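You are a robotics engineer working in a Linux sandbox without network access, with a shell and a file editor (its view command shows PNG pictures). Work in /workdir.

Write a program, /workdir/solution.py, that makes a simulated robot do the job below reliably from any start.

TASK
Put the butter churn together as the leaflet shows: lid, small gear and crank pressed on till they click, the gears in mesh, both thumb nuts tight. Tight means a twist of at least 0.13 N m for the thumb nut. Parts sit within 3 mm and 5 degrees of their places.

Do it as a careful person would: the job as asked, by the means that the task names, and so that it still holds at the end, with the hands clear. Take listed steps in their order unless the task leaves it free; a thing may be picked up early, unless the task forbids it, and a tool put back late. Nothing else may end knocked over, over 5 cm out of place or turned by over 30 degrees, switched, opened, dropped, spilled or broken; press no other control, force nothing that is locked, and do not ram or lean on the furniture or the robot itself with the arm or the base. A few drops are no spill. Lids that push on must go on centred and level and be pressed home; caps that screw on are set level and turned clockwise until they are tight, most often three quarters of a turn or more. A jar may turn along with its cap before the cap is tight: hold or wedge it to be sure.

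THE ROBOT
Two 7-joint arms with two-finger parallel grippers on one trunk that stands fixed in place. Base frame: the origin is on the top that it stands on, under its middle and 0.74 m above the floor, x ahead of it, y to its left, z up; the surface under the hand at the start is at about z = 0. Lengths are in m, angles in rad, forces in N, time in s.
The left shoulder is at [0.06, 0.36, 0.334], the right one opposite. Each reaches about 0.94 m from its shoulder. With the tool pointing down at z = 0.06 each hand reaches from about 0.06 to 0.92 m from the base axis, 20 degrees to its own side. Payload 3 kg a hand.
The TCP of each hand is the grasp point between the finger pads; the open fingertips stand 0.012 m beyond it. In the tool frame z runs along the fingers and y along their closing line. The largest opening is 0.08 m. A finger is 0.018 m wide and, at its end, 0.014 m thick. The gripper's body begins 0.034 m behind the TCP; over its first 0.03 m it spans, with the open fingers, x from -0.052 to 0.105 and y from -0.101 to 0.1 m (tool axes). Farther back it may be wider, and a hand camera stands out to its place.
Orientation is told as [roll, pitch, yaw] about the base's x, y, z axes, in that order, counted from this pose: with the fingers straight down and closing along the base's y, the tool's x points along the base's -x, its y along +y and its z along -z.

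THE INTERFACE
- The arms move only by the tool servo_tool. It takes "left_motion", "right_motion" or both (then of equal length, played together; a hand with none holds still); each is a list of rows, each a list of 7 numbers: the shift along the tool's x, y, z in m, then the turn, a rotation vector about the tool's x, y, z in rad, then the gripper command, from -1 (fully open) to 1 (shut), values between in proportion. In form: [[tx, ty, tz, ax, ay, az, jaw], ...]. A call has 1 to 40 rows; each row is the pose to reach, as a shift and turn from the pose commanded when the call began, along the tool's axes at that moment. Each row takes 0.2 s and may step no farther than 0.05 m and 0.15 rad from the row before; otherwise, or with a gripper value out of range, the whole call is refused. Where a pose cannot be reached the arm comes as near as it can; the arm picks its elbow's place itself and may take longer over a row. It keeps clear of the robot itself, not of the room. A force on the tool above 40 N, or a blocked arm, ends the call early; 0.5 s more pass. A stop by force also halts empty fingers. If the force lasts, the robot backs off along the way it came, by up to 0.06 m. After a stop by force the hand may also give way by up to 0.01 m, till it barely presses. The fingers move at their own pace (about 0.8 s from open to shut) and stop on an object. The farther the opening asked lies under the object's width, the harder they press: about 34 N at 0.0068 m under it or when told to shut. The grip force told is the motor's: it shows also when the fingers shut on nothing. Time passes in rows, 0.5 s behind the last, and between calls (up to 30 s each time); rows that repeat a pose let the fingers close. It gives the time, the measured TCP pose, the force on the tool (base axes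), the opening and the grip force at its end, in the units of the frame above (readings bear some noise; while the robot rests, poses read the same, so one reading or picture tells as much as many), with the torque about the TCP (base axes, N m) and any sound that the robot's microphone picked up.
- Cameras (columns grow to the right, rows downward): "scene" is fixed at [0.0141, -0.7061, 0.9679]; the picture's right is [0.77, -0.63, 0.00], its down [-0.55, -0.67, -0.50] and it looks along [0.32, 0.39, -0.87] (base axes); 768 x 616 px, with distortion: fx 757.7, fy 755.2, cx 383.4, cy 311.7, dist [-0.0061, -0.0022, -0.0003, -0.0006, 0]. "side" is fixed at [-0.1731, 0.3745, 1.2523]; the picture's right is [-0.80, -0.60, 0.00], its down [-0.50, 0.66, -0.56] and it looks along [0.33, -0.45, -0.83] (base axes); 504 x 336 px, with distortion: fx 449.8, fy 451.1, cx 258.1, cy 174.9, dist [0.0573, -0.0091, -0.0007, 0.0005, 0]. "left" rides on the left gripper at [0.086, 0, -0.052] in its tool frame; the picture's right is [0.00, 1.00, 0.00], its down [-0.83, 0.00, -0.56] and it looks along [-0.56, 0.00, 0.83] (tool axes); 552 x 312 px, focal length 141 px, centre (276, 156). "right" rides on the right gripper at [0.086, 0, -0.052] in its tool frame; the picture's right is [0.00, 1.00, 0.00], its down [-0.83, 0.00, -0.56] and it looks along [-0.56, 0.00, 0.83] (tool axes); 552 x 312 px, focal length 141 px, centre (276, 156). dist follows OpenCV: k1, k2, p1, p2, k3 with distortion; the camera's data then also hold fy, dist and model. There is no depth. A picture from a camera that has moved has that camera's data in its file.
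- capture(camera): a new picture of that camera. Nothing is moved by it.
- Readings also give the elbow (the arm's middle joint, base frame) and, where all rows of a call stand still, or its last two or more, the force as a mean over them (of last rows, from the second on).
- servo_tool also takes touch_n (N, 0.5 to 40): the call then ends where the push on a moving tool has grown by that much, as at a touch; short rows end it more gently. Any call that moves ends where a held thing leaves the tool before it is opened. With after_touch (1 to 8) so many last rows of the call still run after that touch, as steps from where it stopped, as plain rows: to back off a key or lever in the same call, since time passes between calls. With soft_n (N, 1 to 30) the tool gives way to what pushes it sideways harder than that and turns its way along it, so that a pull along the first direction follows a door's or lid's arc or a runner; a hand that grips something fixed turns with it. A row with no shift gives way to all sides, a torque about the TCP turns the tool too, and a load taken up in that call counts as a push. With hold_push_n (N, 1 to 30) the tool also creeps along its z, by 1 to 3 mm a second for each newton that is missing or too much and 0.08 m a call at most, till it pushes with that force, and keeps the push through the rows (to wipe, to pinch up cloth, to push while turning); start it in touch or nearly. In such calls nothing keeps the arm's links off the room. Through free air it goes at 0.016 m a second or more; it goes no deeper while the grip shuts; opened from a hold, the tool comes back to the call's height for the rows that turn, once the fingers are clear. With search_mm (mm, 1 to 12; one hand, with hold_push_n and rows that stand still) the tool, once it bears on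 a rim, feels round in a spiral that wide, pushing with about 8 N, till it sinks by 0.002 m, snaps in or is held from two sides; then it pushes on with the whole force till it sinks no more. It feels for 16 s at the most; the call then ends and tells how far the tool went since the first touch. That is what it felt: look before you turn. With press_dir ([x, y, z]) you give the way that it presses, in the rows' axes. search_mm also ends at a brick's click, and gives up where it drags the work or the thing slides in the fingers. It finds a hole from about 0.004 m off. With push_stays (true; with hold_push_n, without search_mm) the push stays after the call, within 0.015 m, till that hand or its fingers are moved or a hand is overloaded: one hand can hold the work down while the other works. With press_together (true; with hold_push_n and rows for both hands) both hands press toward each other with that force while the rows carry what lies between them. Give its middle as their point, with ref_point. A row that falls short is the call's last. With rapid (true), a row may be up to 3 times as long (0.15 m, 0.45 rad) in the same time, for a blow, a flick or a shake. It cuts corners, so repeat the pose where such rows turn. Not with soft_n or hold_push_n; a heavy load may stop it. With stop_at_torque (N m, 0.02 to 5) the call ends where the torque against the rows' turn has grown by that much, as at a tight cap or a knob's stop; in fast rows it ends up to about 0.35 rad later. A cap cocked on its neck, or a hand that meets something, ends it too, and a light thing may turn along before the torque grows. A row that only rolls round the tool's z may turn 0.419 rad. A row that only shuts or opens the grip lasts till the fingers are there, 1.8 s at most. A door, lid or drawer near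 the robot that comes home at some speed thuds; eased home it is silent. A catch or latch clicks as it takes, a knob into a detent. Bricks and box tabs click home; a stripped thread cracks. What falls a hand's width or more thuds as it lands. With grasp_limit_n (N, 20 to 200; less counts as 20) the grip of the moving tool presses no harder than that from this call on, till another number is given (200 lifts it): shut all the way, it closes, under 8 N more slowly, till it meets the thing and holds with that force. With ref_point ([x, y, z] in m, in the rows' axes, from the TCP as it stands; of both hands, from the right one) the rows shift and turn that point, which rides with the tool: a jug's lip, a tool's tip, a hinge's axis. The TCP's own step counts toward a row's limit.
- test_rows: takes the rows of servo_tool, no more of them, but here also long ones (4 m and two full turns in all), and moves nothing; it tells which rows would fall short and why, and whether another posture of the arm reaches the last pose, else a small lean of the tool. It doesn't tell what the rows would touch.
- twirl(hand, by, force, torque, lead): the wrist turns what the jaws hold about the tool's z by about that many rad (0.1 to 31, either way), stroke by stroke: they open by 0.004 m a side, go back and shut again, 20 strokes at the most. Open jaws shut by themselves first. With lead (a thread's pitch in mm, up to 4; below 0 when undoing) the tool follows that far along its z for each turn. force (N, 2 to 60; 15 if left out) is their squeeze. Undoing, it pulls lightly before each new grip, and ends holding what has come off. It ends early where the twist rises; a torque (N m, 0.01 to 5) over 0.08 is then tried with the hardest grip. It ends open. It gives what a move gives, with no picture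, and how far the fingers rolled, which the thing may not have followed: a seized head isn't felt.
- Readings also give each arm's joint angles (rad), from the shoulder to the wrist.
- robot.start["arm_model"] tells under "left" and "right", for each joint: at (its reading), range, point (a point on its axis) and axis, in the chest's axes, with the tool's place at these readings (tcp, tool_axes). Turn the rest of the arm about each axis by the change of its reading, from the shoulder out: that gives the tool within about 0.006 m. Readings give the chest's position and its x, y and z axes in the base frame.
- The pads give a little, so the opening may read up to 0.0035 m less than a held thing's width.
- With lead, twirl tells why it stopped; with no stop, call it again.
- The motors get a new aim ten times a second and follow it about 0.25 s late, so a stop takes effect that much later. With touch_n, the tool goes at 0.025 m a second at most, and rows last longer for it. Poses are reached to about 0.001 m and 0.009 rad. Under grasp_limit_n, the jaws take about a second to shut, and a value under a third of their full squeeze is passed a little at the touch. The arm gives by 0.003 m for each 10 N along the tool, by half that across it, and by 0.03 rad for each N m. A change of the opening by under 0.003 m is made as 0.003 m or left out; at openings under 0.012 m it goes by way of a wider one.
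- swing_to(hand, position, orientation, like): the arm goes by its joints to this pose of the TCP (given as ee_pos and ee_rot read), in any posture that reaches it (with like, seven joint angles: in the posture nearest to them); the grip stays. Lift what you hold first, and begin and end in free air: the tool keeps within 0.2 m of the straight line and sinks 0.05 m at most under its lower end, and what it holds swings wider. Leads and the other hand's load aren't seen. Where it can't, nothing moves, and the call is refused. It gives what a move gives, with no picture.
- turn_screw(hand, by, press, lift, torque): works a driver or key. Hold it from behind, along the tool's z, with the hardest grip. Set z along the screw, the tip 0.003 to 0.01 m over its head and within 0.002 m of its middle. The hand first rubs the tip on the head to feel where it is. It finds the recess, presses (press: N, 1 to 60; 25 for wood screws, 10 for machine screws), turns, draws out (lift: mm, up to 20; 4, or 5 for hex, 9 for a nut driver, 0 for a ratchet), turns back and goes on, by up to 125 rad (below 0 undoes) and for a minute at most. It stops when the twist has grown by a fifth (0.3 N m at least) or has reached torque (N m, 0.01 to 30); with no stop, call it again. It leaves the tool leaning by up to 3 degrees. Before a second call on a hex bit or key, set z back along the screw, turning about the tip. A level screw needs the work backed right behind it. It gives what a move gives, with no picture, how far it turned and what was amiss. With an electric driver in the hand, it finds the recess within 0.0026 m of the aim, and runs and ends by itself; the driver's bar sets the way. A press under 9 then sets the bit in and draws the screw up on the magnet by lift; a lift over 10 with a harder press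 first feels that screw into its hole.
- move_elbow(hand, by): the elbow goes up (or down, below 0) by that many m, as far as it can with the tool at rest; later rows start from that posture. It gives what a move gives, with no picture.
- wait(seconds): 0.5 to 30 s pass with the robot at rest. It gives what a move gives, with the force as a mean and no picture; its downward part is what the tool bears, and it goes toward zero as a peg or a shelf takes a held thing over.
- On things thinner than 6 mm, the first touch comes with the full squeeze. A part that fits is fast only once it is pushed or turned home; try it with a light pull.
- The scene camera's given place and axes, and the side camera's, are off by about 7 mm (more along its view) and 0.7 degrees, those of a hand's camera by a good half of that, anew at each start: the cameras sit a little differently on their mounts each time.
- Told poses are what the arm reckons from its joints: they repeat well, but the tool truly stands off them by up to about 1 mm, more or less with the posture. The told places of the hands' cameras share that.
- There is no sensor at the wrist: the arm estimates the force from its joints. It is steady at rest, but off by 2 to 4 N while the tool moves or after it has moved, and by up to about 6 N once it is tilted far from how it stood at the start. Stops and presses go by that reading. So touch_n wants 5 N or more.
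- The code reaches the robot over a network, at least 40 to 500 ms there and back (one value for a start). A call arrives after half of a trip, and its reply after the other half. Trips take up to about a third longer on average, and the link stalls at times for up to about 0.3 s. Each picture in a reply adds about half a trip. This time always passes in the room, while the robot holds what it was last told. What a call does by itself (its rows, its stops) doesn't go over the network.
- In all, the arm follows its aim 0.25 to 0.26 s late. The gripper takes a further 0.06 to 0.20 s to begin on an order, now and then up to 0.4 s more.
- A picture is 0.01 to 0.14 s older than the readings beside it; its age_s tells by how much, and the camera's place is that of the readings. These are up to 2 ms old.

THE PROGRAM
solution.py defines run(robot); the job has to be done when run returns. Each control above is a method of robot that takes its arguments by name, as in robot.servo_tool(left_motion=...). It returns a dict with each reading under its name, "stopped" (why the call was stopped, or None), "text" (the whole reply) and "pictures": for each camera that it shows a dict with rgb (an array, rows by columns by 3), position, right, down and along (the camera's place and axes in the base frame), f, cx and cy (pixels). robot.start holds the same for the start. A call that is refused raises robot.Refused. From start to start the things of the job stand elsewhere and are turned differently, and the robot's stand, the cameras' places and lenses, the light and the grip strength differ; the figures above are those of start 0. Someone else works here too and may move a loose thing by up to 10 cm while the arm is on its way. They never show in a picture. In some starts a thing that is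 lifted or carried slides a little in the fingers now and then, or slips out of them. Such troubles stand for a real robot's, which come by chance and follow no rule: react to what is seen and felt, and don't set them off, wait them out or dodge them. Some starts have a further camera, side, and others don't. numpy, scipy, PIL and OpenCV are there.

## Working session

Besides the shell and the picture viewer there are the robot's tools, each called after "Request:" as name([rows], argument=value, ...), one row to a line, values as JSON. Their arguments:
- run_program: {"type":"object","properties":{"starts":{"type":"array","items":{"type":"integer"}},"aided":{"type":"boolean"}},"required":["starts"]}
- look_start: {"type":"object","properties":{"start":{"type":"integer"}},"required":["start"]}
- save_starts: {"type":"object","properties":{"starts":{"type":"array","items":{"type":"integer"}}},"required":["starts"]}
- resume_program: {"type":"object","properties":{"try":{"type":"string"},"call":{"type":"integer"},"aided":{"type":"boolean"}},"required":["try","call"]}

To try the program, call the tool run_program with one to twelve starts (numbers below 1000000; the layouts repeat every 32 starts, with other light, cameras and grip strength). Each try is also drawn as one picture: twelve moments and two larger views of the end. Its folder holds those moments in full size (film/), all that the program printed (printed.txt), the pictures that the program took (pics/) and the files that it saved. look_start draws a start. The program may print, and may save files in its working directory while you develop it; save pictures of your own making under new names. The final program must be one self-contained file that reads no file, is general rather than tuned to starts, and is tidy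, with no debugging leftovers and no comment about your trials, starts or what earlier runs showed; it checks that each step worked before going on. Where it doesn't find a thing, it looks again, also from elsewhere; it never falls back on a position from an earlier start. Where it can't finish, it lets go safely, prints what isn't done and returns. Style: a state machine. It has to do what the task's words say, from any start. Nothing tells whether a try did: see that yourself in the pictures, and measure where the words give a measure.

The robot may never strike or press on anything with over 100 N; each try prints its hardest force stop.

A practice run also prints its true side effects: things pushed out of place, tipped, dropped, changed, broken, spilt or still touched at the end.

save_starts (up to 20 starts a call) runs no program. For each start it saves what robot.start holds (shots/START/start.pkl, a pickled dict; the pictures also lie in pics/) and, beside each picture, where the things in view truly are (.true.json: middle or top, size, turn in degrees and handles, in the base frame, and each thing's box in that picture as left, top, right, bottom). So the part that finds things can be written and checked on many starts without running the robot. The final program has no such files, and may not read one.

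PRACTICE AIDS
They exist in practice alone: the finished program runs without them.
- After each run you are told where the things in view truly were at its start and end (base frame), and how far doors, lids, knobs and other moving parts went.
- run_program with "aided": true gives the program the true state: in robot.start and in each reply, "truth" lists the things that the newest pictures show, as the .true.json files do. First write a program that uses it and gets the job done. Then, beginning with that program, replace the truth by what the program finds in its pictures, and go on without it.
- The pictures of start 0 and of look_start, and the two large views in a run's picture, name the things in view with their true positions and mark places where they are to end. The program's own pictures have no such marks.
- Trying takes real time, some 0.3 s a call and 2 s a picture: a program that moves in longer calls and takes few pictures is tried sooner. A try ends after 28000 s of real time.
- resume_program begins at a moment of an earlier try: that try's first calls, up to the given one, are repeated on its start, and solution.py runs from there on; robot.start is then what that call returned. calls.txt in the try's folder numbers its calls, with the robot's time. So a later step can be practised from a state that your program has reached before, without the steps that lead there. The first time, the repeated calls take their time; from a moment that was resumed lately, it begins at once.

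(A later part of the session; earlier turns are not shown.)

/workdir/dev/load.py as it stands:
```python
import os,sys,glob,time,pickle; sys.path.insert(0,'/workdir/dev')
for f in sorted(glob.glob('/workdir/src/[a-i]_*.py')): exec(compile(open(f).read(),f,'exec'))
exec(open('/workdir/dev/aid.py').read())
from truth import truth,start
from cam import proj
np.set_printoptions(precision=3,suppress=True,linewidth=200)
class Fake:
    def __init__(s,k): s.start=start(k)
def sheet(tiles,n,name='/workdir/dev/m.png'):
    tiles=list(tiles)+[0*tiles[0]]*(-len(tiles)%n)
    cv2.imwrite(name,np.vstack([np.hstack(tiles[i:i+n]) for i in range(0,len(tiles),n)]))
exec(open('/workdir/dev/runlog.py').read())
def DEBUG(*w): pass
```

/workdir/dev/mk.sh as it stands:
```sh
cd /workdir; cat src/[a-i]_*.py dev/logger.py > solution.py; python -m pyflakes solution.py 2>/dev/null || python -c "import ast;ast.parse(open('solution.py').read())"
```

```bash
cd /workdir; cat src/f_plan.py src/g_see.py
```

```text
# ---------------------------------------------------------------- choosing grasps

SPARE = 12 * MM
HOVER = 0.055
LOOK_RISE = 0.016
TRAVEL_HEIGHT = 0.25


@dataclass
class Pick:
    """A way to take a thing; if it is direct, the thing goes straight to its place, else it is set down again."""
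    thing: Thing
    grip: Grip
    lane: Lane
    direct: bool = False

    @property
    def hold(self):
        return inverse(self.lane.pose) @ self.thing.pose


def grasp_pose(thing, grip, yaw, lean):
    """The tool's pose for a grip; a leaning hand stands higher, so that its fingertips go no lower."""
    x, y, z = apply(thing.pose, np.array(grip.point) * MM)
    z = max(z, 9 * MM) + (7.2 * np.cos(lean) + 9.6 * abs(np.sin(lean)) - 7.2) * MM
    return pointing(x, y, z, yaw, lean) @ shift(z=-PAD_MIDDLE)


def grasp_yaws(thing, grip):
    if grip.across is None and abs(thing.pose[2, 2]) > 0.9:
        return ROUND
    line = np.cross(thing.pose[:3, 2], (0, 0, 1)) if grip.across is None else thing.pose[:3, :3] @ grip.across
    return np.arctan2(line[1], line[0]) + np.array([-90, 90]) * DEG if abs(line[2]) < 0.2 else []


def follow(pose, grip, before, after):
    """A planned grasp, carried along with a small move of its thing."""
    point = np.array(grip.point) * MM
    swing = heading(after @ inverse(before)) if grip.across or abs(after[2, 2]) < 0.9 else 0.0
    return shift(*apply(after, point)) @ turn(z=swing) @ shift(*-apply(before, point)) @ pose


def upright_lean(hold):
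    """How the hand leans while the thing that it holds stands upright."""
    return np.arctan2(hold[0, 2], -hold[2, 2])


class Planner:
    """Finds an arm and a grasp that put a part in its place, or else set it down where that can be done."""

    def __init__(self, room):
        self.room = room

    def choose(self, step, things):
        """The best pick for a step. Where room is scarce, the idle arm makes way, and then the margins shrink."""
        for self.room.leeway in (0.0, 3 * MM, 6 * MM):
            for busy in [self.room.churn, *things]:
                for arm in self.room.arms[::-1]:
                    self.room.park(arm, busy.pose[:3, 3])
                pick = self.direct(step, things, self.room.arms) or self.indirect(step, things)
                if pick:
                    return pick
        self.room.barred = []
        raise Trouble(f"no arm can take the {step.kind.name}")

    def picks(self, arm, thing, leans, swivel=0.0):
        """The grasps that the arm can take, best first."""
        found = []
        margin, thing.margin = thing.margin, 0.5 * MM
        for grip in thing.kind.grips[0 if thing.upright else -1:]:
            choices = [(yaw, lean) for yaw in grasp_yaws(thing, grip) for lean in leans]
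            if choices:
                poses = [grasp_pose(thing, grip, *choice) for choice in choices]
                height = TRAVEL_HEIGHT + grip.point[2] * MM / 2
                for lane in self.room.lanes(arm, poses, grip.width * MM + SPARE, HOVER, height, swivel):
                    lane.cost += 2 * abs(choices[lane.index][1])
                    found.append(Pick(thing, grip, lane))
        thing.margin = margin
        return sorted(found, key=lambda pick: pick.lane.cost)

    def direct(self, step, things, arms):
        """The best pick after which a part can go straight to its place."""
        options = []
        for thing, arm in product([thing for thing in things if thing.upright], arms):
            picks = [pick for pick in self.picks(arm, thing, [0.0]) if pick.grip.fits]
            for pick in picks[:1] if picks and picks[0].grip.across is None else picks:
                lane = self.fitting(arm, step, pick.grip, pick.hold)
                if lane:
                    options.append((pick.lane.cost + lane.cost, replace(pick, direct=True)))
        return min(options, key=lambda option: option[0])[1] if options else None

    def indirect(self, step, things):
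        """The best pick after which a part can be stood up somewhere better."""
        def cost(pick):
            lean = upright_lean(pick.hold)
            return pick.lane.cost + 12 * max(lean - 55 * DEG, -20 * DEG - lean, 0)

        leans = np.arange(-45, 61, 7.5 if self.room.leeway else 15) * DEG
        for swivel in (0.0, 0.6, -0.6):
            picks = [pick for thing, arm in product(things, self.room.arms) for pick in self.picks(arm, thing, leans, swivel)]
            for pick in sorted(picks, key=cost)[:6]:
                self.room.things.remove(pick.thing)
                staging = self.staging(pick.lane.arm, step, pick.grip, pick.hold)
                self.room.things.append(pick.thing)
                if staging:
                    return pick
        return None

    def seats(self, step):
        """The poses in which the step's part may go on, each with a cost. The lid keeps its posts from the robot."""
        seat = self.room.churn.pose @ step.pose()
        if step.kind is BRIDGE:
            return [(seat, 0.0)]
        if step.kind is not LID:
            return [(seat @ turn(z=angle), 0.0) for angle in ROUND]
        away = min((seat[:2, 3] - thing.pose[:2, 3] for thing in self.room.fixtures), key=length)
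        pin = np.arctan2(away[1], away[0]) - np.pi / 2
        weight = 4.0 if length(away) < 0.3 else 0.5
        return [(shift(*seat[:3, 3]) @ turn(z=pin + angle), weight * (abs(np.sin(angle)) + (np.cos(angle) < 0) / 4))
                for angle in ROUND]

    def fitting(self, arm, step, grip, hold):
        """The best lane for putting the held part on. A nut needs room for the hand to roll clockwise."""
        seats, costs = zip(*self.seats(step))
        poses = np.array(seats) @ inverse(hold)
        need = (step.entry - step.seat[2]) * MM + LOOK_RISE
        for swivel in (0.0, 0.5, -0.5, 1.0, -1.0):
            lanes = self.room.lanes(arm, poses, grip.width * MM + SPARE, need, TRAVEL_HEIGHT + grip.point[2] * MM, swivel)
            rolls = {lane.index: lane.posture[6] for lane in lanes}
            for lane in lanes:
                lane.cost += costs[lane.index]
                if step.kind is NUT:
                    ahead = [rolls.get((lane.index - k) % len(ROUND), np.inf) for k in range(len(ROUND))]
                    lane.sweep = ROUND[np.argmin([abs(b - a) < 1 for a, b in zip(ahead, ahead[1:] + [np.inf])])]
                    lane.cost += 12 / lane.sweep if lane.sweep > 0.7 else np.inf
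            best = min(lanes, key=lambda lane: lane.cost, default=None)
            if best and best.cost < np.inf:
                return best
        return None

    def hemmed_in(self):
        """The parts beside the churn that no hand can get at."""
        room, leans = self.room, np.arange(-45, 61, 15) * DEG
        near = [thing for thing in room.things if thing.kind.grips and length((thing.centre - room.churn.centre)[:2]) < 0.16]
        return [thing for thing in near if not any(self.picks(arm, thing, leans) for arm in room.arms)]

    def slides(self, arm, thing):
        """Small shifts of the churn, which the arm holds by its lid, away from a thing; those for which there is room."""
        room, churn = self.room, self.room.churn
        ways = sorted(OUTWARDS, key=lambda way: way @ (thing.centre - churn.centre))[:9]
        slides = np.array([shift(*far * way) for far, way in product((0.018, 0.026, 0.034), ways)])
        wall = apply(churn.pose, np.vstack([0.064 * OUTWARDS + (0, 0, z) for z in (0.005, 0.03, 0.06, 0.13)]))
        postures, good = arm.chain.solve(slides @ arm.pose, arm.posture)
        room.things.remove(churn)
        good &= room.clearance(arm, postures, arm.grip.width * MM + SPARE) > 0
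        for other in room.things + room.fixtures:
            good &= [other.kind.distance(other.pose, apply(slide, wall)).min() > 0 for slide in slides]
        room.things.append(churn)
        return slides[good]

    def way_out(self, arm):
        """The least slide of the churn that frees the parts beside it; None if none is needed or none will do."""
        churn, found = self.room.churn, None
        kind, pose = churn.kind, churn.pose
        churn.kind, self.room.leeway = churn_after(len(STEPS) - 1), 0.0
        for thing in self.hemmed_in()[:1]:
            for slide in self.slides(arm, thing):
                churn.pose = slide @ pose
                if not self.hemmed_in():
                    found = slide
                    break
        churn.kind, churn.pose = kind, pose
        return found

    def can_fit(self, arm, step):
        thing = Thing(step.kind, np.eye(4))
        return any(self.fitting(arm, step, grip, inverse(grasp_pose(thing, grip, yaw, 0.0)))
                   for grip in step.kind.grips if grip.fits for yaw in grasp_yaws(thing, grip)[:2])

    def spots(self, arms, needed):
        """Places on the table with that much room round them and within easy reach of the arms, best first."""
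        table = self.room.table
        size = table.kind.bounds.high - 0.1
        spots = apply(table.pose, grid(np.arange(-size[0], size[0], 0.02), np.arange(-size[1], size[1], 0.02), [0.0]))
        free = np.full(len(spots), 0.11)
        for thing in self.room.things + self.room.fixtures:
            tall = apply(thing.pose, thing.kind.bounds.high)[2] > 0.05
            free = np.minimum(free, thing.kind.distance(thing.pose, spots + (0, 0, 0.01), 0.2) + (0 if tall else 0.02))
        strain = np.max([np.abs(length(spots - arm.chain.foot[:3, 3]) - 0.52) for arm in arms], 0)
        costs = 0.3 * np.maximum(strain - 0.1, 0) + 2 * np.maximum(strain - 0.2, 0) - free
        costs[(free < needed) | (spots[:, 0] < 0.15)] = np.inf
        found = []
        while costs.min() < np.inf and len(found) < 8:
            found.append(spots[costs.argmin()])
            costs[length(spots - found[-1]) < 0.07] = np.inf
        return found

    def staging(self, arm, step, grip, hold):
        """A lane for setting the held part down, as nearly upright as may be, where it can be taken for its step."""
        kind, lean = step.kind, upright_lean(hold)
        nearest = np.clip(lean, -45 * DEG, 75 * DEG) - lean
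        tips = [0.0] if -20 * DEG < lean < 45 * DEG else nearest - np.sign(lean) * np.arange(0, 40, 7.5) * DEG
        needed = min(length((kind.bounds.high - kind.middle)[:2]) + 0.03, 0.09)
        for fitter in sorted(self.room.arms, key=lambda other: other is not arm):
            for spot in self.spots([arm, fitter], needed) if self.can_fit(fitter, step) else ():
                choices = [(shift(*spot) @ turn(z=yaw) @ shift(*-kind.middle[:2]), tip) for yaw in ROUND for tip in tips]
                poses = [stand @ inverse(hold) @ turn(y=tip) for stand, tip in choices]
                poses = [kind.lowering(pose @ hold) @ pose for pose in poses]
                lanes = self.room.lanes(arm, poses, grip.width * MM + SPARE, HOVER, TRAVEL_HEIGHT)
                lanes.sort(key=lambda lane: lane.cost + 8 * abs(choices[lane.index][1]))
                for lane in lanes[:5 if kind.symmetry else 1]:
                    self.room.things.append(Thing(kind, choices[lane.index][0]))
                    pick = self.direct(step, self.room.things[-1:], [fitter])
                    self.room.things.pop()
                    if pick:
                        return lane
        return None


# ---------------------------------------------------------------- pictures

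# Bounds on warmth, greenness and lightness.
COLOURS = {"table": [(-1, 0.16), (-0.05, 0.05), (-0.8, 1)], "glass": [(-0.2, 0.4), (0.027, 0.14), (-0.8, 1)],
           "pale": [(0.18, 0.7), (-0.08, 0.05), (-0.5, 2)], "steel": [(0.14, 0.7), (-0.1, 0.05), (-1.2, 2)],
           "wood": [(0.55, 1.4), (-0.01, 0.14), (-1.2, 2)], "brass": [(0.7, 4), (0.03, 1), (-2, 2)],
           "red": [(0.5, 4), (-2, -0.2), (-2, 1)], "green": [(0, 0.8), (0.07, 1), (-1.6, 0.1)],
           "black": [(-1, 0.6), (-0.12, 0.08), (-5, -1)]}
COLOUR_BLUR = (0.1, 0.03, 0.2)


class View:
    """A picture and the pose of its camera: x to the right, y down, z along its view."""

    def __init__(self, picture, room, arm=None):
        self.rgb, self.arm = picture["rgb"], arm
        self.evidences = {}
        self.bodies = room.fixtures + [each.body(each.posture, each.gap) for each in room.arms]
        self.size = np.array(self.rgb.shape[1::-1])
        self.focal = np.array([picture["f"], picture.get("fy", picture["f"])])
        self.centre = np.array([picture["cx"], picture["cy"]])
        self.warp = picture.get("dist", [0.0])[0]
        self.told = shift(*picture["position"])
        self.told[:3, :3] = np.array([picture["right"], picture["down"], picture["along"]]).T
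        if arm:
            self.tool, self.gap, self.seat = arm.pose, arm.gap, inverse(arm.pose) @ self.told
            self.load = [Thing(arm.load.kind, arm.pose @ arm.hold)] if arm.load else []
            self.bodies += self.load

    @property
    def pose(self):
        """A hand's camera sits a little off its told place; the arm knows by how much."""
        return self.tool @ self.arm.mount @ self.seat if self.arm else self.told

    def project(self, points):
        """Pixels; those of points far outside the picture lie outside it too."""
        local = apply(inverse(self.pose), points)
        flat = local[..., :2] / np.maximum(local[..., 2:], 1e-4)
        if self.warp:
            flat *= 1 + self.warp * np.minimum(length(flat), 1)[..., None] ** 2
        return self.centre + self.focal * flat

    def shows(self, pixels, border=2):
        return np.all((pixels > border) & (pixels < self.size - border), -1)

    def sample(self, image, pixels):
        """Values of an image that covers the picture, at any scale; zero outside it."""
        places = np.clip(pixels * image.shape[1] / self.size[0] - 0.5, -9, 9000).astype(np.float32)
        return cv2.remap(image, places, None, cv2.INTER_LINEAR)

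    def covered(self, things):
        """A small image that is one where the things show, or nearly."""
        pixels = grid(*(np.arange(1.5, side, 3) for side in self.size[::-1]))[:, ::-1]
        rays = unit(np.c_[(pixels - self.centre) / self.focal, np.ones(len(pixels))] @ self.pose[:3, :3].T)
        hit = np.zeros(len(rays), bool)
        for thing in things:
            hit |= np.isfinite(thing.kind.hit(thing.pose, self.pose[:3, 3], rays))
        return cv2.dilate(hit.reshape(round(self.size[1] / 3), -1).astype(np.float32), np.ones((3, 3)))

    @cached_property
    def free(self):
        """A small image that is one where the robot does not show."""
        return 1 - self.covered(self.bodies)

    def colour(self, name):
        """An image of how well each pixel keeps within that colour's bounds."""
        within = [np.minimum(tone - low, high - tone) / blur for tone, (low, high), blur in zip(self.tones, COLOURS[name], COLOUR_BLUR)]
        return np.clip(0.5 + np.min(within, 0), 0, 1)

    def evidence(self, name):
        """An image that is one where that colour shows and minus one where the bare table does."""
        if name not in self.evidences:
            colour = self.colour(name)
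            self.evidences[name] = colour - (1 - colour) * (1 if name == "table" else self.colour("table"))
        return self.evidences[name]

    @cached_property
    def slopes(self):
        """The products xx, xy and yy of the colours' gradients, at twice the picture's size."""
        mixed = cv2.transform(self.rgb.astype(np.float32), np.array([[0.3, 0.45, 0.25], [0.8, 0, -0.8], [-0.6, 1.2, -0.6]]))
        large = cv2.GaussianBlur(cv2.resize(mixed, None, fx=2, fy=2, interpolation=cv2.INTER_CUBIC), (0, 0), 0.9)
        x, y = (cv2.Sobel(large, cv2.CV_32F, *order, scale=0.25) for order in ((1, 0), (0, 1)))
        return np.dstack([(x * x).sum(2), (x * y).sum(2), (y * y).sum(2)])

    @cached_property
    def tones(self):
        """Warmth, greenness and lightness, as logarithms and counted from the table's, which is the coldest colour."""
        red, green, blue = np.log(cv2.GaussianBlur(self.rgb.astype(np.float32), (0, 0), 0.6) + 8).transpose(2, 0, 1)
        tones = np.dstack([red - blue, green - (red + blue) / 2, (red + green + blue) / 3])
        free = cv2.resize(self.free, tuple(self.size)) > 0.9
        lit = tones[free & (tones[..., 2] > np.log(60)) & (self.rgb.max(2) < 250)]
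        return cv2.split(tones - np.median(lit[lit[:, 0] < np.percentile(lit[:, 0], 8) + 0.12], 0))


# ---------------------------------------------------------------- fitting a model's edges to pictures

class Edges:
    """Points on a model's edges, each with its direction, in a view. The model may move about a pivot."""

    def __init__(self, view, lines, pivot, weight=1.0):
        pixels = view.project(lines[:, :3])
        lines, pixels = lines[view.shows(pixels)], pixels[view.shows(pixels)]
        self.view, self.pivot = view, pivot
        self.points = apply(inverse(pivot), lines[:, :3])
        along = view.project(lines[:, :3] + MM * lines[:, 3:]) - pixels
        self.normals = unit(along)[:, ::-1] * (1, -1)
        self.weights = weight * np.minimum(length(along), 1)

    def pixels(self, moves):
        turns = Rotation.from_rotvec(moves[:, 3:]).as_matrix()
        return self.view.project(apply(self.pivot, self.points @ turns.transpose(0, 2, 1) + moves[:, None, :3]))

    def sharpness(self, moves):
        """For each move and point, by how much the picture changes more across the edge than along it."""
        xx, xy, yy = self.view.sample(self.view.slopes, self.pixels(moves)).transpose(2, 0, 1)
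        x, y = self.normals.T
        across = np.maximum(xx * x * x + 2 * xy * x * y + yy * y * y, 0)
        return np.log1p(np.sqrt(across) / 5) - 0.6 * np.log1p(np.sqrt(np.maximum(xx + yy - across, 0)) / 5)


def align(sights, spans):
    """The move about the pivot, of at most the spans (shifts, then turns), that puts the edges where the pictures have them.

    The search runs along axes scaled to shift the edges by a pixel: over a whole grid first, then ever finer.
    Also gives how sharp the pictures are along the edges then.
    """
    sights = [edges for edges in sights if len(edges.points)]
    if sum(edges.weights.sum() for edges in sights) < 8:
        return np.eye(4), 0.0
    weights = unit(np.concatenate([edges.weights for edges in sights]) ** 0.5) ** 2
    basis = np.diag(spans)[np.array(spans) > 0]
    rates = np.hstack([((edges.pixels(0.01 * basis) - edges.pixels(0 * basis)) * edges.normals).sum(2) for edges in sights])
    squares, axes = np.linalg.eigh(1e4 * rates * weights @ rates.T)
    reaches = np.sqrt(squares + 0.2)

    def sharpness(trials):
        return np.hstack([edges.sharpness(trials @ basis) for edges in sights])

    def best_of(trials):
        trials = trials[np.abs(trials).max(1) <= 1]
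        scores = np.concatenate([sharpness(part) @ weights for part in np.array_split(trials, len(trials) // 500 + 1)])
        return trials[np.argmax(scores - 0.06 * (trials ** 2).sum(1))]

    step = max(0.7, 2 * (np.prod(reaches[reaches > 1]) / 6000) ** (1 / max((reaches > 1).sum(), 1)))
    best = best_of(grid(*[np.arange(-(1.3 * reach // step), 1.3 * reach // step + 1) for reach in reaches]) * step / reaches @ axes.T)
    around = np.vstack([np.zeros(len(basis)), np.eye(len(basis)), -np.eye(len(basis))]) / reaches @ axes.T
    for step in np.repeat([0.6, 0.3, 0.15, 0.07, 0.03], 1 + len(basis)):
        best = best_of(best + step * around)
    move = best @ basis
    return shift(*move[:3]) @ turn(*move[3:]), sharpness(best[None])[0] @ weights


def outline(view, thing, others=()):
    """Points and directions along those edges of a thing that neither it, nor the hand, nor the others hide."""
    eye = view.pose[:3, 3]
    step = max(length(thing.pose[:3, 3] - eye) / 90, thing.kind.bounds.high.max() / 100)
    lines = np.vstack([row for solid in thing.kind.solids for row in solid.outline(apply(inverse(thing.pose), eye), step)])
    lines = np.c_[apply(thing.pose, lines[:, :3]), lines[:, 3:] @ thing.pose[:3, :3].T]
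    rays = lines[:, :3] - eye
    hand = Thing(Shape(Balls(hand_spheres(view.gap) + (0, 0, 0, 1.5 * MM))), view.tool)
    depths = [other.kind.hit(other.pose, eye, unit(rays), opaque=True) for other in (thing, hand, *others)]
    return lines[np.min(depths, 0) > length(rays) - 2 * MM]


def finger_edges(view):
    """The edges of the pads, the fingers and the palm that the hand's own camera sees."""
    corners = [[(10, 1, 8.3), (10, 8.7, 8.3), (10, 8.7, -4.5), (-10.9, 8.7, -4.5), (-10.9, 1, -4.5)],
               [(9.2, 14.2, 8.4), (9.2, 14.2, -5.9)], [(9.2, 15.3, -6.1), (10.4, 25.1, -22.3), (10.4, 25.1, -31.3)]]
    finger = np.vstack([_line(a, b, 0.8)[1:-1] for chain in corners for a, b in zip(chain, chain[1:])])
    finger = finger * (MM, MM, MM, 1, 1, 1) + (0, view.gap / 2, 0, 0, 0, 0)
    palm = _line(MM * np.array([19.5, -85, -35.2]), MM * np.array([19.5, 85, -35.2]), 6 * MM)
    lines = np.vstack([finger, finger * (1, -1, 1, 1, -1, 1), palm])
    return np.c_[apply(view.tool, lines[:, :3]), lines[:, 3:] @ view.tool[:3, :3].T]
```

```bash
cd /workdir; cat src/h_find.py; cat dev/logger.py
```

```text
# ---------------------------------------------------------------- finding things

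def cells_of(table, pitch):
    """Points all over the table, as rows and columns."""
    xs, ys = (np.arange(-half, half, pitch) for half in table.kind.bounds.high[:2])
    return apply(table.pose, grid(xs, ys, [0.0])).reshape(len(xs), len(ys), 3)


def find_table(views, arms):
    """The smallest rectangle round the arms' feet and the largest patch of the table's colour; its x runs across it."""
    cells = cells_of(Thing(Shape(Block((-1300, 1300), (-1300, 1300), (0, 0))), np.eye(4)), 0.01)
    votes = 0
    for view in views:
        pixels = view.project(cells)
        steep = length(cells - view.pose[:3, 3]) < 4 * view.pose[2, 3]
        votes += steep * view.sample(view.free, pixels) * (view.sample(view.colour("table"), pixels) - 0.3)
    _, labels, stats, _ = cv2.connectedComponentsWithStats(cv2.morphologyEx(np.uint8(votes > 0.2), cv2.MORPH_OPEN, np.ones((5, 5))))
    if len(stats) < 2:
        raise Trouble("the table was not found")
    feet = [arm.chain.foot[:2, 3] + 0.07 * OUTWARDS[:, :2] for arm in arms]
    middle, sides, angle = cv2.minAreaRect(np.float32(np.vstack([cells[labels == 1 + stats[1:, 4].argmax(), :2], *feet])))
    yaw = wrap(2 * (angle + 90 * (sides[0] > sides[1])) * DEG) / 2
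    depth, width = np.sort(sides) / 2 / MM
    return Thing(Shape(Block((-depth, depth), (-width, width), (-30, 0))), shift(*middle) @ turn(z=yaw))


def flat_moves(xs, ys, yaws, about=(0.0, 0.0)):
    return np.array([shift(*np.add(about, (x, y))) @ turn(z=yaw) @ shift(*np.negative(about)) for x, y, yaw in product(xs, ys, yaws)])


class Search:
    """Looks for one kind of thing by its colours, in those parts of the views that nothing else accounts for."""

    def __init__(self, kind, views, table, others):
        self.kind, self.views, self.table, self.others = kind, views, table, others
        inner = Thing(Shape(Block(*np.c_[table.kind.bounds.low + 0.03, table.kind.bounds.high - 0.03][:2] / MM, (-1, 0))), table.pose)
        self.masks = [cv2.resize(view.free * (1 - view.covered(others)) * (1 if kind is LEAFLET else view.covered([inner])),
                                 tuple(view.size)) for view in views]

    def votes(self, points, colour):
        """For each point, the evidence of all views, and how well they see it."""
        votes = weights = 0
        for view, mask in zip(self.views, self.masks):
            pixels = view.project(points)
            weight = view.sample(mask, pixels) * np.minimum(0.4 / length(points - view.pose[:3, 3]), 1) ** 3
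            votes, weights = votes + weight * view.sample(view.evidence(colour), pixels), weights + weight
        return np.array([votes / (weights + 0.15), weights])

    def likeness(self, pose, moves):
        """How well the colours bear out the pose after each move (at best one), and how well it is seen there."""
        def votes(points, colour):
            return self.votes(points @ moves[:, :3, :3].transpose(0, 2, 1) + moves[:, None, :3, 3], colour)

        inside = np.concatenate([votes(apply(pose, points), colour) for colour, points in self.kind.samples.items()], 2).mean(2)
        rim = Thing(self.kind, pose).rim()
        rim += OUTWARDS * (8 * MM + np.ptp(rim, axis=0).max() / 15)
        rim[:, 2] = apply(pose, self.kind.solids[0].corners())[:, 2].min()
        return 0.7 * inside[0] + 0.3 * votes(rim, "table")[0].mean(1), inside[1]

    def candidates(self, rest, near=None):
        """Likely poses, each with its likeness. The search begins at patches of the first solid's colour."""
        solid = self.kind.solids[0]
        anchor, size = (solid.low + solid.high) / 2, np.median(solid.high - solid.low)
        raised = (0, 0, apply(rest, anchor)[2])
        pitch = np.clip(size / 10, 3 * MM, 15 * MM)
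        cells = cells_of(self.table, pitch)
        allowed = length(cells - near) < 0.2 if near is not None else np.ones(cells.shape[:2], bool)
        for other in self.others:
            allowed[allowed] = np.any(cells[allowed] @ OUTWARDS.T > (other.rim() * OUTWARDS).sum(1) + 0.016, 1)
        votes = self.votes(cells + raised, solid.colour)[0]
        patches = cv2.GaussianBlur(votes, (0, 0), size / pitch / 4) - 0.3 * cv2.GaussianBlur(votes, (0, 0), size / pitch)
        symmetry = self.kind.symmetry if abs(rest[2, 2]) > 0.99 else 1
        yaws = ROUND[:len(ROUND) // symmetry] if symmetry else [0.0]
        if self.kind is LEAFLET:
            rest, yaws = turn(z=heading(self.table.pose) - np.pi / 2) @ rest, [0.0]
        steps = np.array([0, -1, 1])
        found = []
        while len(found) < 5 and patches[allowed].max(initial=-1) > 0:
            seed = cells[allowed][patches[allowed].argmax()]
            allowed &= length(cells - seed) > size
            pose = shift(*(seed - apply(rest, anchor))[:2]) @ rest
            for scale, turns in ((2, yaws), (2, [0]), (2, [0]), (1, [0]), (0.5, yaws), (1, 5 * DEG * steps), (0.5, 2 * DEG * steps)):
                moves = flat_moves(steps * scale * pitch, steps * scale * pitch, turns, apply(pose, anchor)[:2])
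                scores = self.likeness(pose, moves)[0]
                pose = moves[scores.argmax()] @ pose
            found.append((scores.max(), Thing(self.kind, pose)))
        return found

    def best(self, near=None):
        """Poses of the likeliest such thing, each with its likeness: one for each way that it may rest there."""
        found = [self.candidates(rest, near) for rest in self.kind.rests]
        top, place = max(((score, thing.centre) for pairs in found for score, thing in pairs), key=first, default=(0, 0))
        size = length(self.kind.bounds.high - self.kind.bounds.low) / 2
        found = [[(score, thing.pose) for score, thing in pairs
                  if score > max(top - 0.25, 0.3) and length(thing.centre - place) < size] for pairs in found]
        return [max(pairs, key=first) for pairs in found if pairs]


class Eyes:
    """Takes the pictures and keeps the room's picture of things up to date."""

    SEEN = 0.62
    CLEARLY = 1.05
    BY_COLOUR = 0.5
    UPRIGHT = 0.12
    AS_IT_STOOD = 0.1

    def __init__(self, robot, room):
        self.robot, self.room = robot, room
        arms = {arm.name: arm for arm in room.arms}
        self.first = [View(picture, room, arms.get(name)) for name, picture in robot.start["pictures"].items()]
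        self.views = []

    def look(self, arm):
        return View(self.robot.capture(camera=arm.name)["pictures"][arm.name], self.room, arm)

    def tour(self, arm, enough):
        """Takes the arm's camera from one best next place to another, while there is enough left to see."""
        room = self.room
        cells = cells_of(room.table, 0.025).reshape(1, -1, 3)
        wanted = (length(cells[0] - arm.chain.foot[:3, 3]) < 0.85) & (cells[0, :, 1] * np.sign(arm.chain.foot[1, 3]) > -0.1)

        def worth(view, points, free):
            return view.sample(free, view.project(points)) * np.clip(0.2 / ((points - view.pose[:3, 3]) ** 2).sum(-1) - 0.3, 0, 1)

        postures = arm.chain.all_round((0.34, 0.48, 0.62), [0.32], ROUND[::4])
        postures = postures[(arm.chain.tool(postures)[:, 0, 3] > 0.15) & (room.clearance(arm, postures, 0.08) > 0.02)]
        if not len(postures):
            return
        model = next(view for view in self.first if view.arm is arm)
        gains = 1 - np.exp(-worth(model, np.array([apply(model.tool @ inverse(pose), cells[0]) for pose in arm.chain.tool(postures)]),
                                  1 - model.covered([Thing(Shape(Balls(hand_spheres(0.08))), model.tool)])))
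        while True:
            seen = sum(worth(view, cells, view.free * (1 - view.covered(room.things + room.fixtures)))[0] for view in self.views)
            news = gains @ (wanted * np.exp(-seen)) * 0.025 ** 2
            if news.max() < enough:
                return
            best = np.argmax(news / (4 + np.abs(postures - arm.posture).max(1)))
            gains[length(postures - postures[best]) < 0.8] = 0
            room.travel(arm, postures[best])
            self.views.append(self.look(arm))
            room.table = find_table(self.first + self.views, room.arms)

    def sights(self, thing, views, pivot=None, most=400):
        """The thing's edges in the views; they move about the pivot or, without one, with each view's hand."""
        others = [other for other in self.room.things if other is not thing]
        sights = []
        for view in views:
            lines = outline(view, thing, others + view.load)
            lines = lines[::len(lines) * len(views) // most + 1]
            sights.append(Edges(view, lines, view.tool if pivot is None else pivot, min(0.3 / length(thing.pose[:3, 3] - view.pose[:3, 3]), 1) ** 2))
        return sights

    def sharpen(self, thing, views, reach, swing=8 * DEG):
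        """Slides and turns a thing on the table till its edges fit, and tells how well they do.

        The edges of glass are faint, so they count for more, provided that much of them shows.
        """
        pivot = shift(*thing.centre)
        turns = thing.kind.symmetry or not thing.upright
        sights = self.sights(thing, views, pivot)
        move, score = align(sights, [reach, reach, 0, 0, 0, swing if turns else 0])
        thing.pose = pivot @ move @ inverse(pivot) @ thing.pose
        shown = max(len(edges.points) for edges in sights) * len(views) / 200
        return score * (1.4 * min(shown, 1) if "glass" in thing.kind.samples else 1)

    def calibrate(self, arm, spans, things=()):
        """Finds how the hand's camera sits, from the fingers and from things whose places are known."""
        views = [view for view in self.first + self.views if view.arm is arm]
        sights = [Edges(view, finger_edges(view)[k % 3::3], view.tool, 2 / len(views)) for k, view in enumerate(views)]
        for thing in things:
            sights += self.sights(thing, views[1:], most=120)
        arm.mount = inverse(align(sights, spans)[0]) @ arm.mount

    def find(self, kinds):
        """Fills the room with those kinds of things that the survey's views show; returns the kinds that they don't."""
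        room, missing = self.room, list(kinds)
        known, room.things = room.things, []
        for thing in known:
            if thing.kind in missing and self.still_there(thing):
                room.things.append(thing)
                missing.remove(thing.kind)
        brass = []
        for kind in list(missing):
            thing = Thing(kind, np.eye(4))
            found = self.search(thing, self.views).best()
            if found:
                self.polish(thing, self.views, found)
                room.things.append(thing)
                missing.remove(kind)
                brass += [thing] * (kind in (NUT, SMALL_GEAR))
        self.sort_out(brass)
        return missing

    def still_there(self, thing):
        score = self.sharpen(thing, self.views, 6 * MM)
        likeness = self.search(thing, self.views).likeness(thing.pose, np.eye(4)[None])[0][0]
        return score + self.BY_COLOUR * likeness > self.CLEARLY

    def sort_out(self, brass):
        """The small gear and the thumb nuts have one colour; the gear is the one whose edges say so most."""
        gear = next((thing for thing in brass if thing.kind is SMALL_GEAR), None)
        if gear and len(brass) > 1:
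            for thing in brass:
                thing.pose = shift(*thing.centre[:2])
            likeliest = max(brass, key=lambda thing: self.gear_like(thing, self.views))
            gear.kind, likeliest.kind = likeliest.kind, SMALL_GEAR

    def doubt(self, thing, view):
        """If a small gear that could not be taken looks like a thumb nut from close by, the likeliest nut is the gear."""
        nuts = [other for other in self.room.things if other.kind is NUT]
        if nuts and thing.kind is SMALL_GEAR and thing.upright and self.gear_like(thing, [view]) < 0:
            max(nuts, key=lambda nut: self.gear_like(nut, self.views)).kind, thing.kind = SMALL_GEAR, NUT

    def polish(self, thing, views, starts, reach=None):
        """Fits the edges of a thing from several poses, each with its likeness, and keeps the likeliest fit.

        Colours tell little about how a lid is turned, or which way round a small part lies on its side.
        """
        size = length(thing.kind.bounds.high - thing.kind.bounds.low)
        fits = []
        for likeness, thing.pose in starts:
            lid = thing.upright and "pale" in thing.kind.samples and not reach
            turns = ROUND if lid else [0, np.pi] if size < 0.05 and abs(thing.pose[2, 2]) < 0.99 else [0]
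            self.sharpen(thing, views, reach or max(8 * MM, size / 10))
            for thing.pose in [thing.turned(angle) for angle in turns]:
                score = self.sharpen(thing, views, 3 * MM if lid else 8 * MM)
                fits.append((score + self.BY_COLOUR * likeness + self.UPRIGHT * thing.upright, score, thing.pose))
        DEBUG("polish", thing.kind.name, str([(round(np.arccos(f[2][2, 2].clip(-1, 1)) / DEG), round(float(f[1]), 2), round(float(f[0]), 2)) for f in sorted(fits, key=first)[::-1][:4]]))
        _, score, thing.pose = max(fits, key=first)
        return score

    def gear_like(self, thing, views):
        """By how much an upright brass part's edges are more like the small gear's than a thumb nut's."""
        kind, pose, scores = thing.kind, thing.pose, []
        for thing.kind in (SMALL_GEAR, NUT):
            scores.append(self.sharpen(thing, views, 4 * MM))
            thing.pose = pose
        thing.kind = kind
        return scores[0] - scores[1]

    def survey(self, kinds):
        """Looks the table over, more closely if something is missing, and returns the kinds that stay missing."""
        room = self.room
        room.floor, self.views = LEAFLET_HEIGHT, []
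        for enough in (0.04, 0.025):
            for arm in room.arms[::-1]:
                self.tour(arm, enough)
                self.calibrate(arm, [0.011] * 3 + [0] * 3)
            missing = self.find(kinds)
            if not missing:
                break
        for _ in range(2):
            for arm in room.arms[::-1]:
                self.calibrate(arm, [0.002] * 3 + [0.012] * 3, room.things)
            for thing in room.things:
                self.sharpen(thing, self.views, 4 * MM, 3 * DEG)
        room.floor = 0.0
        return missing

    def search(self, thing, views):
        return Search(thing.kind, views, self.room.table, [other for other in self.room.things if other is not thing])

    def locate(self, thing, view):
        """Fits a thing as it stood or, if that fits better, as its colours show it now. Tells how far it has moved."""
        before = thing.pose
        score = self.sharpen(thing, [view], 8 * MM)
        fits = [(score + self.AS_IT_STOOD + self.UPRIGHT * thing.upright, score, thing.pose)]
        others = [pair for pair in self.search(thing, [view]).best(thing.centre) if thing.way_from(pair[1]) > 6 * MM]
        if others:
            score = self.polish(thing, [view], others)
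            fits.append((score + self.UPRIGHT * thing.upright, score, thing.pose))
        _, score, thing.pose = max(fits, key=first)
        DEBUG("locate", thing.kind.name, [round(f[1], 2) for f in fits], thing.pose, round(np.arccos(thing.pose[2, 2].clip(-1, 1)) / DEG))
        if score < self.SEEN:
            raise Trouble(f"the {thing.kind.name} is not to be seen where it was")
        return thing.way_from(before)

    def review(self, arm, target):
        """Looks whether the target and the things round it are still in their places, and follows those that are not."""
        view = self.look(arm)
        if arm.load:
            self.measure_hold(arm, view)
        moves = [self.locate(target, view)] if target else []
        for thing in self.room.things:
            if thing is not target and thing.kind is not LEAFLET:
                likeness, seen = self.search(thing, [view]).likeness(thing.pose, flat_moves(*[(0, -4 * MM, 4 * MM)] * 2, [0]))
                if seen[0] > 0.6 and likeness.max() < -0.1:
                    DEBUG("gone", thing.kind.name, round(likeness.max(), 2))
                    moves.append(self.locate(thing, view))
        return max(moves, default=0) < 8 * MM

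    def measure_hold(self, arm, view):
        """Finds how the part sits in the fingers. Its height and tilt stay as they were unless it has clearly slid."""
        thing, pivot = view.load[0], view.tool @ shift(z=PAD_MIDDLE)
        sights = [Edges(view, outline(view, thing), pivot)]
        roll = 5 * DEG * bool(thing.kind.symmetry or not thing.upright)
        (move, score), (slid, better) = (align(sights, [6 * MM, 1.5 * MM, rise, 0, tilt, roll])
                                         for rise, tilt in ((0, 0), (8 * MM, 15 * DEG)))
        DEBUG("hold", round(score, 2), round(better, 2), (move[:3, 3] / MM).round(1), (slid[:3, 3] / MM).round(1), (rotvec(slid) / DEG).round())
        if max(score, better) < self.SEEN:
            raise Trouble(f"the {thing.kind.name} does not show in the fingers as it should")
        thing.pose = pivot @ (slid if better > score + 0.15 else move) @ inverse(pivot) @ thing.pose
        arm.hold = inverse(view.tool) @ thing.pose

    def height_of(self, part, view):
        """How high above its place on the churn a part shows, or None if it doesn't show there."""
        move, score = align(self.sights(part, [view], part.pose), [MM, MM, 0.02, 0, 0, 8 * DEG * bool(part.kind.symmetry)])
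        DEBUG("height", round(score, 2), (move[:3, 3] / MM).round(1))
        return move[2, 3] if score > self.SEEN else None


# ---- development only
import pickle as _pk, time as _tm, traceback as _tb
class _Log:
    def __init__(s, robot):
        s.r = robot; s.start = robot.start; s.Refused = robot.Refused; s.n = 0; s.t = 0; s.truth = robot.start.get("truth")
        s.f = open("log.pkl", "wb"); s.put("start", {}, robot.start)
    def put(s, name, kw, r):
        r = dict(r); s.t = r.get("t", s.t); s.truth = r.get("truth") or s.truth
        r["pictures"] = {k: {**p, "rgb": cv2.imencode(".png", p["rgb"])[1]} for k, p in r.get("pictures", {}).items()}
        _pk.dump((s.n, name, kw, r), s.f); s.f.flush()
    def note(s, *what):
        _pk.dump((s.n, "note", {}, what), s.f); s.f.flush()
    def __getattr__(s, name):
        def call(**kw):
            r = getattr(s.r, name)(**kw); s.n += 1; s.put(name, kw, r); return r
        return call
def DEBUG(*what):
    LOG.note(round(LOG.t), *[w for w in what if not isinstance(w, View)])
Job.MOST_TROUBLES = 8
_run = run
def run(robot):
    global LOG
    LOG = _Log(robot); t0 = _tm.time(); c0 = _tm.process_time()
    try: _run(LOG)
    except Exception: print("CRASH", [(f.name, f.lineno) for f in _tb.extract_tb(__import__("sys").exc_info()[2])][-3:], _tb.format_exc().splitlines()[-1][:200])
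    print(f"[calls {LOG.n} sim {LOG.t:.0f} real {_tm.time()-t0:.0f} cpu {_tm.process_time()-c0:.0f}]")
```

```bash
cd /workdir; export OMP_NUM_THREADS=1; bash dev/mk.sh; (timeout 400 python -u dev/sim.py 5 2>&1 | tail -8) & (timeout 400 python -u dev/sim.py 12 2>&1 | tail -8); wait; df -h /workdir | tail -1; free -m
```

```text
5: The butter churn is put together.
   calls 473 sim 660 cpu 137
12: check: the lid does not show in its place
regrip: the lid does not show in its place
plan: the lid was not found
/dev/vda        252G  3.3G   78G   4% /
               total        used        free      shared  buff/cache   available
Mem:            3984         345        3497          13         366        3638
Swap:              0           0           0
```

Request:
run_program(starts=[97,108,93,90,102,105], aided=true)

```text
start 97: the program ran to its end; ended at 3687 s after 1999 calls; force stops 0; side effects: none; picture: runs/024_start97/film.png
truly, at the start (base frame, m): butter churn jar middle [0.179, -0.23, 0.063], turned 160.0 degrees; maple paddle middle [0.19, 0.132, 0.074], turned -134.0 degrees; large gear middle [0.216, 0.001, 0.029], turned 47.0 degrees; gear bridge middle [0.375, -0.295, 0.005], turned -34.0 degrees; black sleeve middle [0.043, 0.106, 0.016], turned -65.0 degrees; black sleeve middle [-0.051, 0.097, 0.016], turned 121.0 degrees; butter churn lid middle [0.473, -0.127, 0.034], turned -38.0 degrees; small gear middle [0.286, -0.094, 0.008], turned -163.0 degrees; thumb nut middle [0.542, -0.406, 0.007], turned 75.0 degrees; thumb nut middle [0.225, -0.405, 0.007], turned -78.0 degrees; butter churn crank middle [0.539, -0.267, 0.012], turned 158.0 degrees; butter churn leaflet middle [0.518, 0.101, 0.133], turned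 -47.0 degrees
truly, at the end (base frame, m): butter churn jar middle [0.18, -0.232, 0.063], turned 157.0 degrees; maple paddle middle [0.18, -0.232, 0.082], turned 151.0 degrees; large gear middle [0.212, -0.217, 0.171], turned 11.0 degrees; gear bridge middle [0.198, -0.223, 0.167], turned -63.0 degrees; black sleeve middle [0.161, -0.195, 0.146], turned 12.0 degrees; black sleeve middle [0.2, -0.27, 0.146], turned -96.0 degrees; butter churn lid middle [0.18, -0.232, 0.151], turned -62.0 degrees; small gear middle [0.18, -0.232, 0.151], turned 133.0 degrees; thumb nut middle [0.2, -0.27, 0.178], turned -8.0 degrees; thumb nut middle [0.161, -0.195, 0.178], turned -71.0 degrees; butter churn crank middle [0.204, -0.245, 0.208], turned -107.0 degrees
stage: the sleeve is no longer held as it was taken
pick: the crank is no longer held as it was taken
The butter churn is put together.
[calls 1999 sim 3686 real 6868 cpu 461]

start 108: the program ran to its end; ended at 2015 s after 1117 calls; force stops 1, the hardest at 40 N; side effects: none; picture: runs/024_start108/film.png
truly, at the start (base frame, m): butter churn jar middle [0.397, 0.008, 0.063], turned -100.0 degrees; maple paddle middle [0.389, 0.42, 0.074], turned 13.0 degrees; large gear middle [0.416, 0.169, 0.029], turned 64.0 degrees; gear bridge middle [0.309, -0.171, 0.005], turned -86.0 degrees; black sleeve middle [0.494, -0.011, 0.016], turned -102.0 degrees; black sleeve middle [0.219, 0.093, 0.016], turned 57.0 degrees; butter churn lid middle [0.432, -0.156, 0.034], turned 96.0 degrees; small gear middle [0.279, 0.026, 0.008], turned 156.0 degrees; thumb nut middle [0.298, -0.286, 0.007], turned -154.0 degrees; thumb nut middle [0.398, -0.332, 0.007], turned 60.0 degrees; butter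 churn crank middle [0.162, -0.063, 0.012], turned 157.0 degrees; butter churn leaflet middle [0.629, 0.085, 0.133], turned -89.0 degrees
truly, at the end (base frame, m): butter churn jar middle [0.337, -0.017, 0.063], turned -137.0 degrees; maple paddle middle [0.337, -0.017, 0.082], turned -84.0 degrees; large gear middle [0.308, 0.003, 0.171], turned 19.0 degrees; gear bridge middle [0.32, -0.005, 0.166], turned 56.0 degrees; black sleeve middle [0.313, -0.051, 0.146], turned 116.0 degrees; black sleeve middle [0.361, 0.017, 0.146], turned 13.0 degrees; butter churn lid middle [0.337, -0.017, 0.151], turned 56.0 degrees; small gear middle [0.337, -0.017, 0.151], turned 145.0 degrees; thumb nut middle [0.313, -0.052, 0.18], turned 76.0 degrees; thumb nut middle [0.361, 0.018, 0.178], turned -133.0 degrees; butter churn crank middle [0.162, -0.063, 0.012], turned 157.0 degrees
pick: the small gear is no longer held as it was taken
check: the thumb nut sits too high
check: the thumb nut sits too high
tighten: the thumb nut is not between the fingers
regrip: the thumb nut does not show in its place
plan: the thumb nut was not found
plan: the thumb nut was not found
plan: the thumb nut was not found
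Not done: thumb nut, crank
[calls 1117 sim 2015 real 4146 cpu 456]

start 93: the program ran to its end; ended at 1220 s after 664 calls; force stops 0; side effects: none; picture: runs/024_start93/film.png
truly, at the start (base frame, m): butter churn jar middle [0.244, -0.298, 0.063], turned 122.0 degrees; maple paddle middle [0.4, -0.138, 0.074], turned -46.0 degrees; large gear middle [0.213, -0.146, 0.029], turned 43.0 degrees; gear bridge middle [0.43, -0.33, 0.005], turned -55.0 degrees; black sleeve middle [0.117, -0.088, 0.016], turned -4.0 degrees; black sleeve middle [0.068, 0.112, 0.016], turned -101.0 degrees; butter churn lid middle [0.54, -0.218, 0.034], turned -86.0 degrees; small gear middle [0.292, -0.049, 0.008], turned -95.0 degrees; thumb nut middle [0.363, -0.259, 0.007], turned -90.0 degrees; thumb nut middle [0.643, -0.309, 0.007], turned 5.0 degrees; butter churn crank middle [0.782, -0.42, 0.012], turned -141.0 degrees; butter churn leaflet middle [0.608, 0.012, 0.133], turned -44.0 degrees
truly, at the end (base frame, m): butter churn jar middle [0.243, -0.302, 0.063], turned 121.0 degrees; maple paddle middle [0.243, -0.302, 0.082], turned -44.0 degrees; large gear middle [0.277, -0.291, 0.171], turned 8.0 degrees; gear bridge middle [0.262, -0.296, 0.167], turned -74.0 degrees; black sleeve middle [0.255, -0.342, 0.146], turned -76.0 degrees; black sleeve middle [0.231, -0.262, 0.146], turned -107.0 degrees; butter churn lid middle [0.243, -0.302, 0.151], turned -73.0 degrees; small gear middle [0.243, -0.302, 0.151], turned -96.0 degrees; thumb nut middle [0.231, -0.261, 0.178], turned 13.0 degrees; thumb nut middle [0.255, -0.342, 0.178], turned -59.0 degrees; butter churn crank middle [0.253, -0.306, 0.209], turned -149.0 degrees
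The butter churn is put together.
[calls 664 sim 1220 real 2861 cpu 107]

start 90: the program ran to its end; ended at 1613 s after 878 calls; force stops 1, the hardest at 40 N; side effects: none; picture: runs/024_start90/film.png
truly, at the start (base frame, m): butter churn jar middle [0.161, -0.215, 0.063], turned 157.0 degrees; maple paddle middle [0.442, -0.173, 0.074], turned 56.0 degrees; large gear middle [0.096, 0.036, 0.029], turned 20.0 degrees; gear bridge middle [0.448, -0.34, 0.005], turned -52.0 degrees; black sleeve middle [0.064, -0.109, 0.016], turned 43.0 degrees; black sleeve middle [0.235, 0.102, 0.016], turned 151.0 degrees; butter churn lid middle [0.641, -0.516, 0.034], turned 130.0 degrees; small gear middle [0.282, 0.001, 0.008], turned 1.0 degrees; thumb nut middle [0.294, -0.319, 0.007], turned 179.0 degrees; thumb nut middle [0.537, -0.293, 0.007], turned -83.0 degrees; butter churn crank middle [0.747, -0.357, 0.012], turned -164.0 degrees; butter churn leaflet middle [0.651, -0.037, 0.133], turned -44.0 degrees
truly, at the end (base frame, m): butter churn jar middle [0.166, -0.219, 0.063], turned 152.0 degrees; maple paddle middle [0.166, -0.219, 0.082], turned -8.0 degrees; large gear middle [0.191, -0.193, 0.171], turned -16.0 degrees; gear bridge middle [0.18, -0.205, 0.167], turned -45.0 degrees; black sleeve middle [0.137, -0.19, 0.146], turned -57.0 degrees; black sleeve middle [0.195, -0.248, 0.146], turned 43.0 degrees; butter churn lid middle [0.166, -0.219, 0.151], turned -45.0 degrees; small gear middle [0.166, -0.219, 0.151], turned -179.0 degrees; thumb nut middle [0.136, -0.189, 0.18], turned -83.0 degrees; thumb nut middle [0.196, -0.248, 0.178], turned -87.0 degrees; butter churn crank middle [0.166, -0.178, 0.208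], turned 151.0 degrees
stage: the lid is no longer held as it was taken
tighten: stopped in row 2 (left hand): the force on the tool passed its limit at 40 N (the readings are from after the stop); the commanded pose is now the measured one
pick: the fingers did not close on the thumb nut
pick: the crank is no longer held as it was taken
The butter churn is put together.
[calls 878 sim 1613 real 3697 cpu 190]

start 102: the program ran to its end; ended at 788 s after 500 calls; force stops 0; side effects: none; picture: runs/024_start102/film.png
truly, at the start (base frame, m): butter churn jar middle [0.178, -0.098, 0.063], turned -36.0 degrees; maple paddle middle [0.426, 0.084, 0.074], turned 94.0 degrees; large gear middle [0.451, -0.06, 0.029], turned 93.0 degrees; gear bridge middle [0.195, -0.265, 0.005], turned -65.0 degrees; black sleeve middle [0.469, 0.34, 0.016], turned 43.0 degrees; black sleeve middle [0.152, 0.188, 0.016], turned 152.0 degrees; butter churn lid middle [0.404, -0.244, 0.034], turned 127.0 degrees; small gear middle [0.516, 0.254, 0.008], turned 149.0 degrees; thumb nut middle [0.273, -0.379, 0.007], turned 134.0 degrees; thumb nut middle [0.291, -0.47, 0.007], turned 121.0 degrees; butter churn crank middle [0.485, -0.433, 0.012], turned 143.0 degrees; butter churn leaflet middle [0.648, -0.047, 0.133], turned -90.0 degrees
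truly, at the end (base frame, m): butter churn jar middle [0.182, -0.095, 0.063], turned -43.0 degrees; maple paddle middle [0.182, -0.095, 0.082], turned 32.0 degrees; large gear middle [0.211, -0.116, 0.171], turned 94.0 degrees; gear bridge middle [0.198, -0.107, 0.167], turned -126.0 degrees; black sleeve middle [0.157, -0.13, 0.146], turned -108.0 degrees; black sleeve middle [0.207, -0.061, 0.146], turned -161.0 degrees; butter churn lid middle [0.182, -0.095, 0.151], turned -126.0 degrees; small gear middle [0.182, -0.095, 0.151], turned 74.0 degrees; thumb nut middle [0.207, -0.061, 0.178], turned -53.0 degrees; thumb nut middle [0.157, -0.129, 0.178], turned 124.0 degrees; butter churn crank middle [0.194, -0.092, 0.209], turned 128.0 degrees
The butter churn is put together.
[calls 500 sim 788 real 1955 cpu 95]

start 105: the program ran to its end; ended at 1511 s after 883 calls; force stops 0; side effects: none; picture: runs/024_start105/film.png
truly, at the start (base frame, m): butter churn jar middle [0.426, -0.183, 0.063], turned 172.0 degrees; maple paddle middle [0.494, -0.01, 0.074], turned -91.0 degrees; large gear middle [0.318, 0.014, 0.029], turned -174.0 degrees; gear bridge middle [0.321, -0.36, 0.005], turned -90.0 degrees; black sleeve middle [0.356, -0.052, 0.016], turned 45.0 degrees; black sleeve middle [0.282, -0.116, 0.016], turned 131.0 degrees; butter churn lid middle [0.339, -0.601, 0.034], turned 4.0 degrees; small gear middle [0.288, -0.247, 0.008], turned -101.0 degrees; thumb nut middle [0.525, -0.608, 0.007], turned -50.0 degrees; thumb nut middle [0.181, -0.366, 0.007], turned -128.0 degrees; butter churn crank middle [0.395, -0.389, 0.012], turned -89.0 degrees; butter churn leaflet middle [0.663, -0.216, 0.133], turned -89.0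 degrees
truly, at the end (base frame, m): butter churn jar middle [0.43, -0.181, 0.063], turned 153.0 degrees; maple paddle middle [0.431, -0.181, 0.082], turned -108.0 degrees; large gear middle [0.395, -0.186, 0.171], turned 126.0 degrees; gear bridge middle [0.411, -0.184, 0.167], turned 98.0 degrees; black sleeve middle [0.436, -0.223, 0.146], turned 23.0 degrees; black sleeve middle [0.424, -0.139, 0.146], turned 131.0 degrees; butter churn lid middle [0.43, -0.181, 0.151], turned 98.0 degrees; small gear middle [0.431, -0.181, 0.151], turned -124.0 degrees; thumb nut middle [0.778, -0.519, 0.013], turned -107.0 degrees; thumb nut middle [0.424, -0.139, 0.178], turned 128.0 degrees; butter churn crank middle [0.395, -0.389, 0.012], turned -89.0 degrees
aim: the thumb nut is no longer held as it was taken
check: the thumb nut sits too high
tighten: the thumb nut is not between the fingers
plan: the thumb nut was not found
plan: the thumb nut was not found
plan: the thumb nut was not found
plan: the thumb nut was not found
plan: the thumb nut was not found
Not done: thumb nut, crank
[calls 883 sim 1511 real 3109 cpu 380]
```

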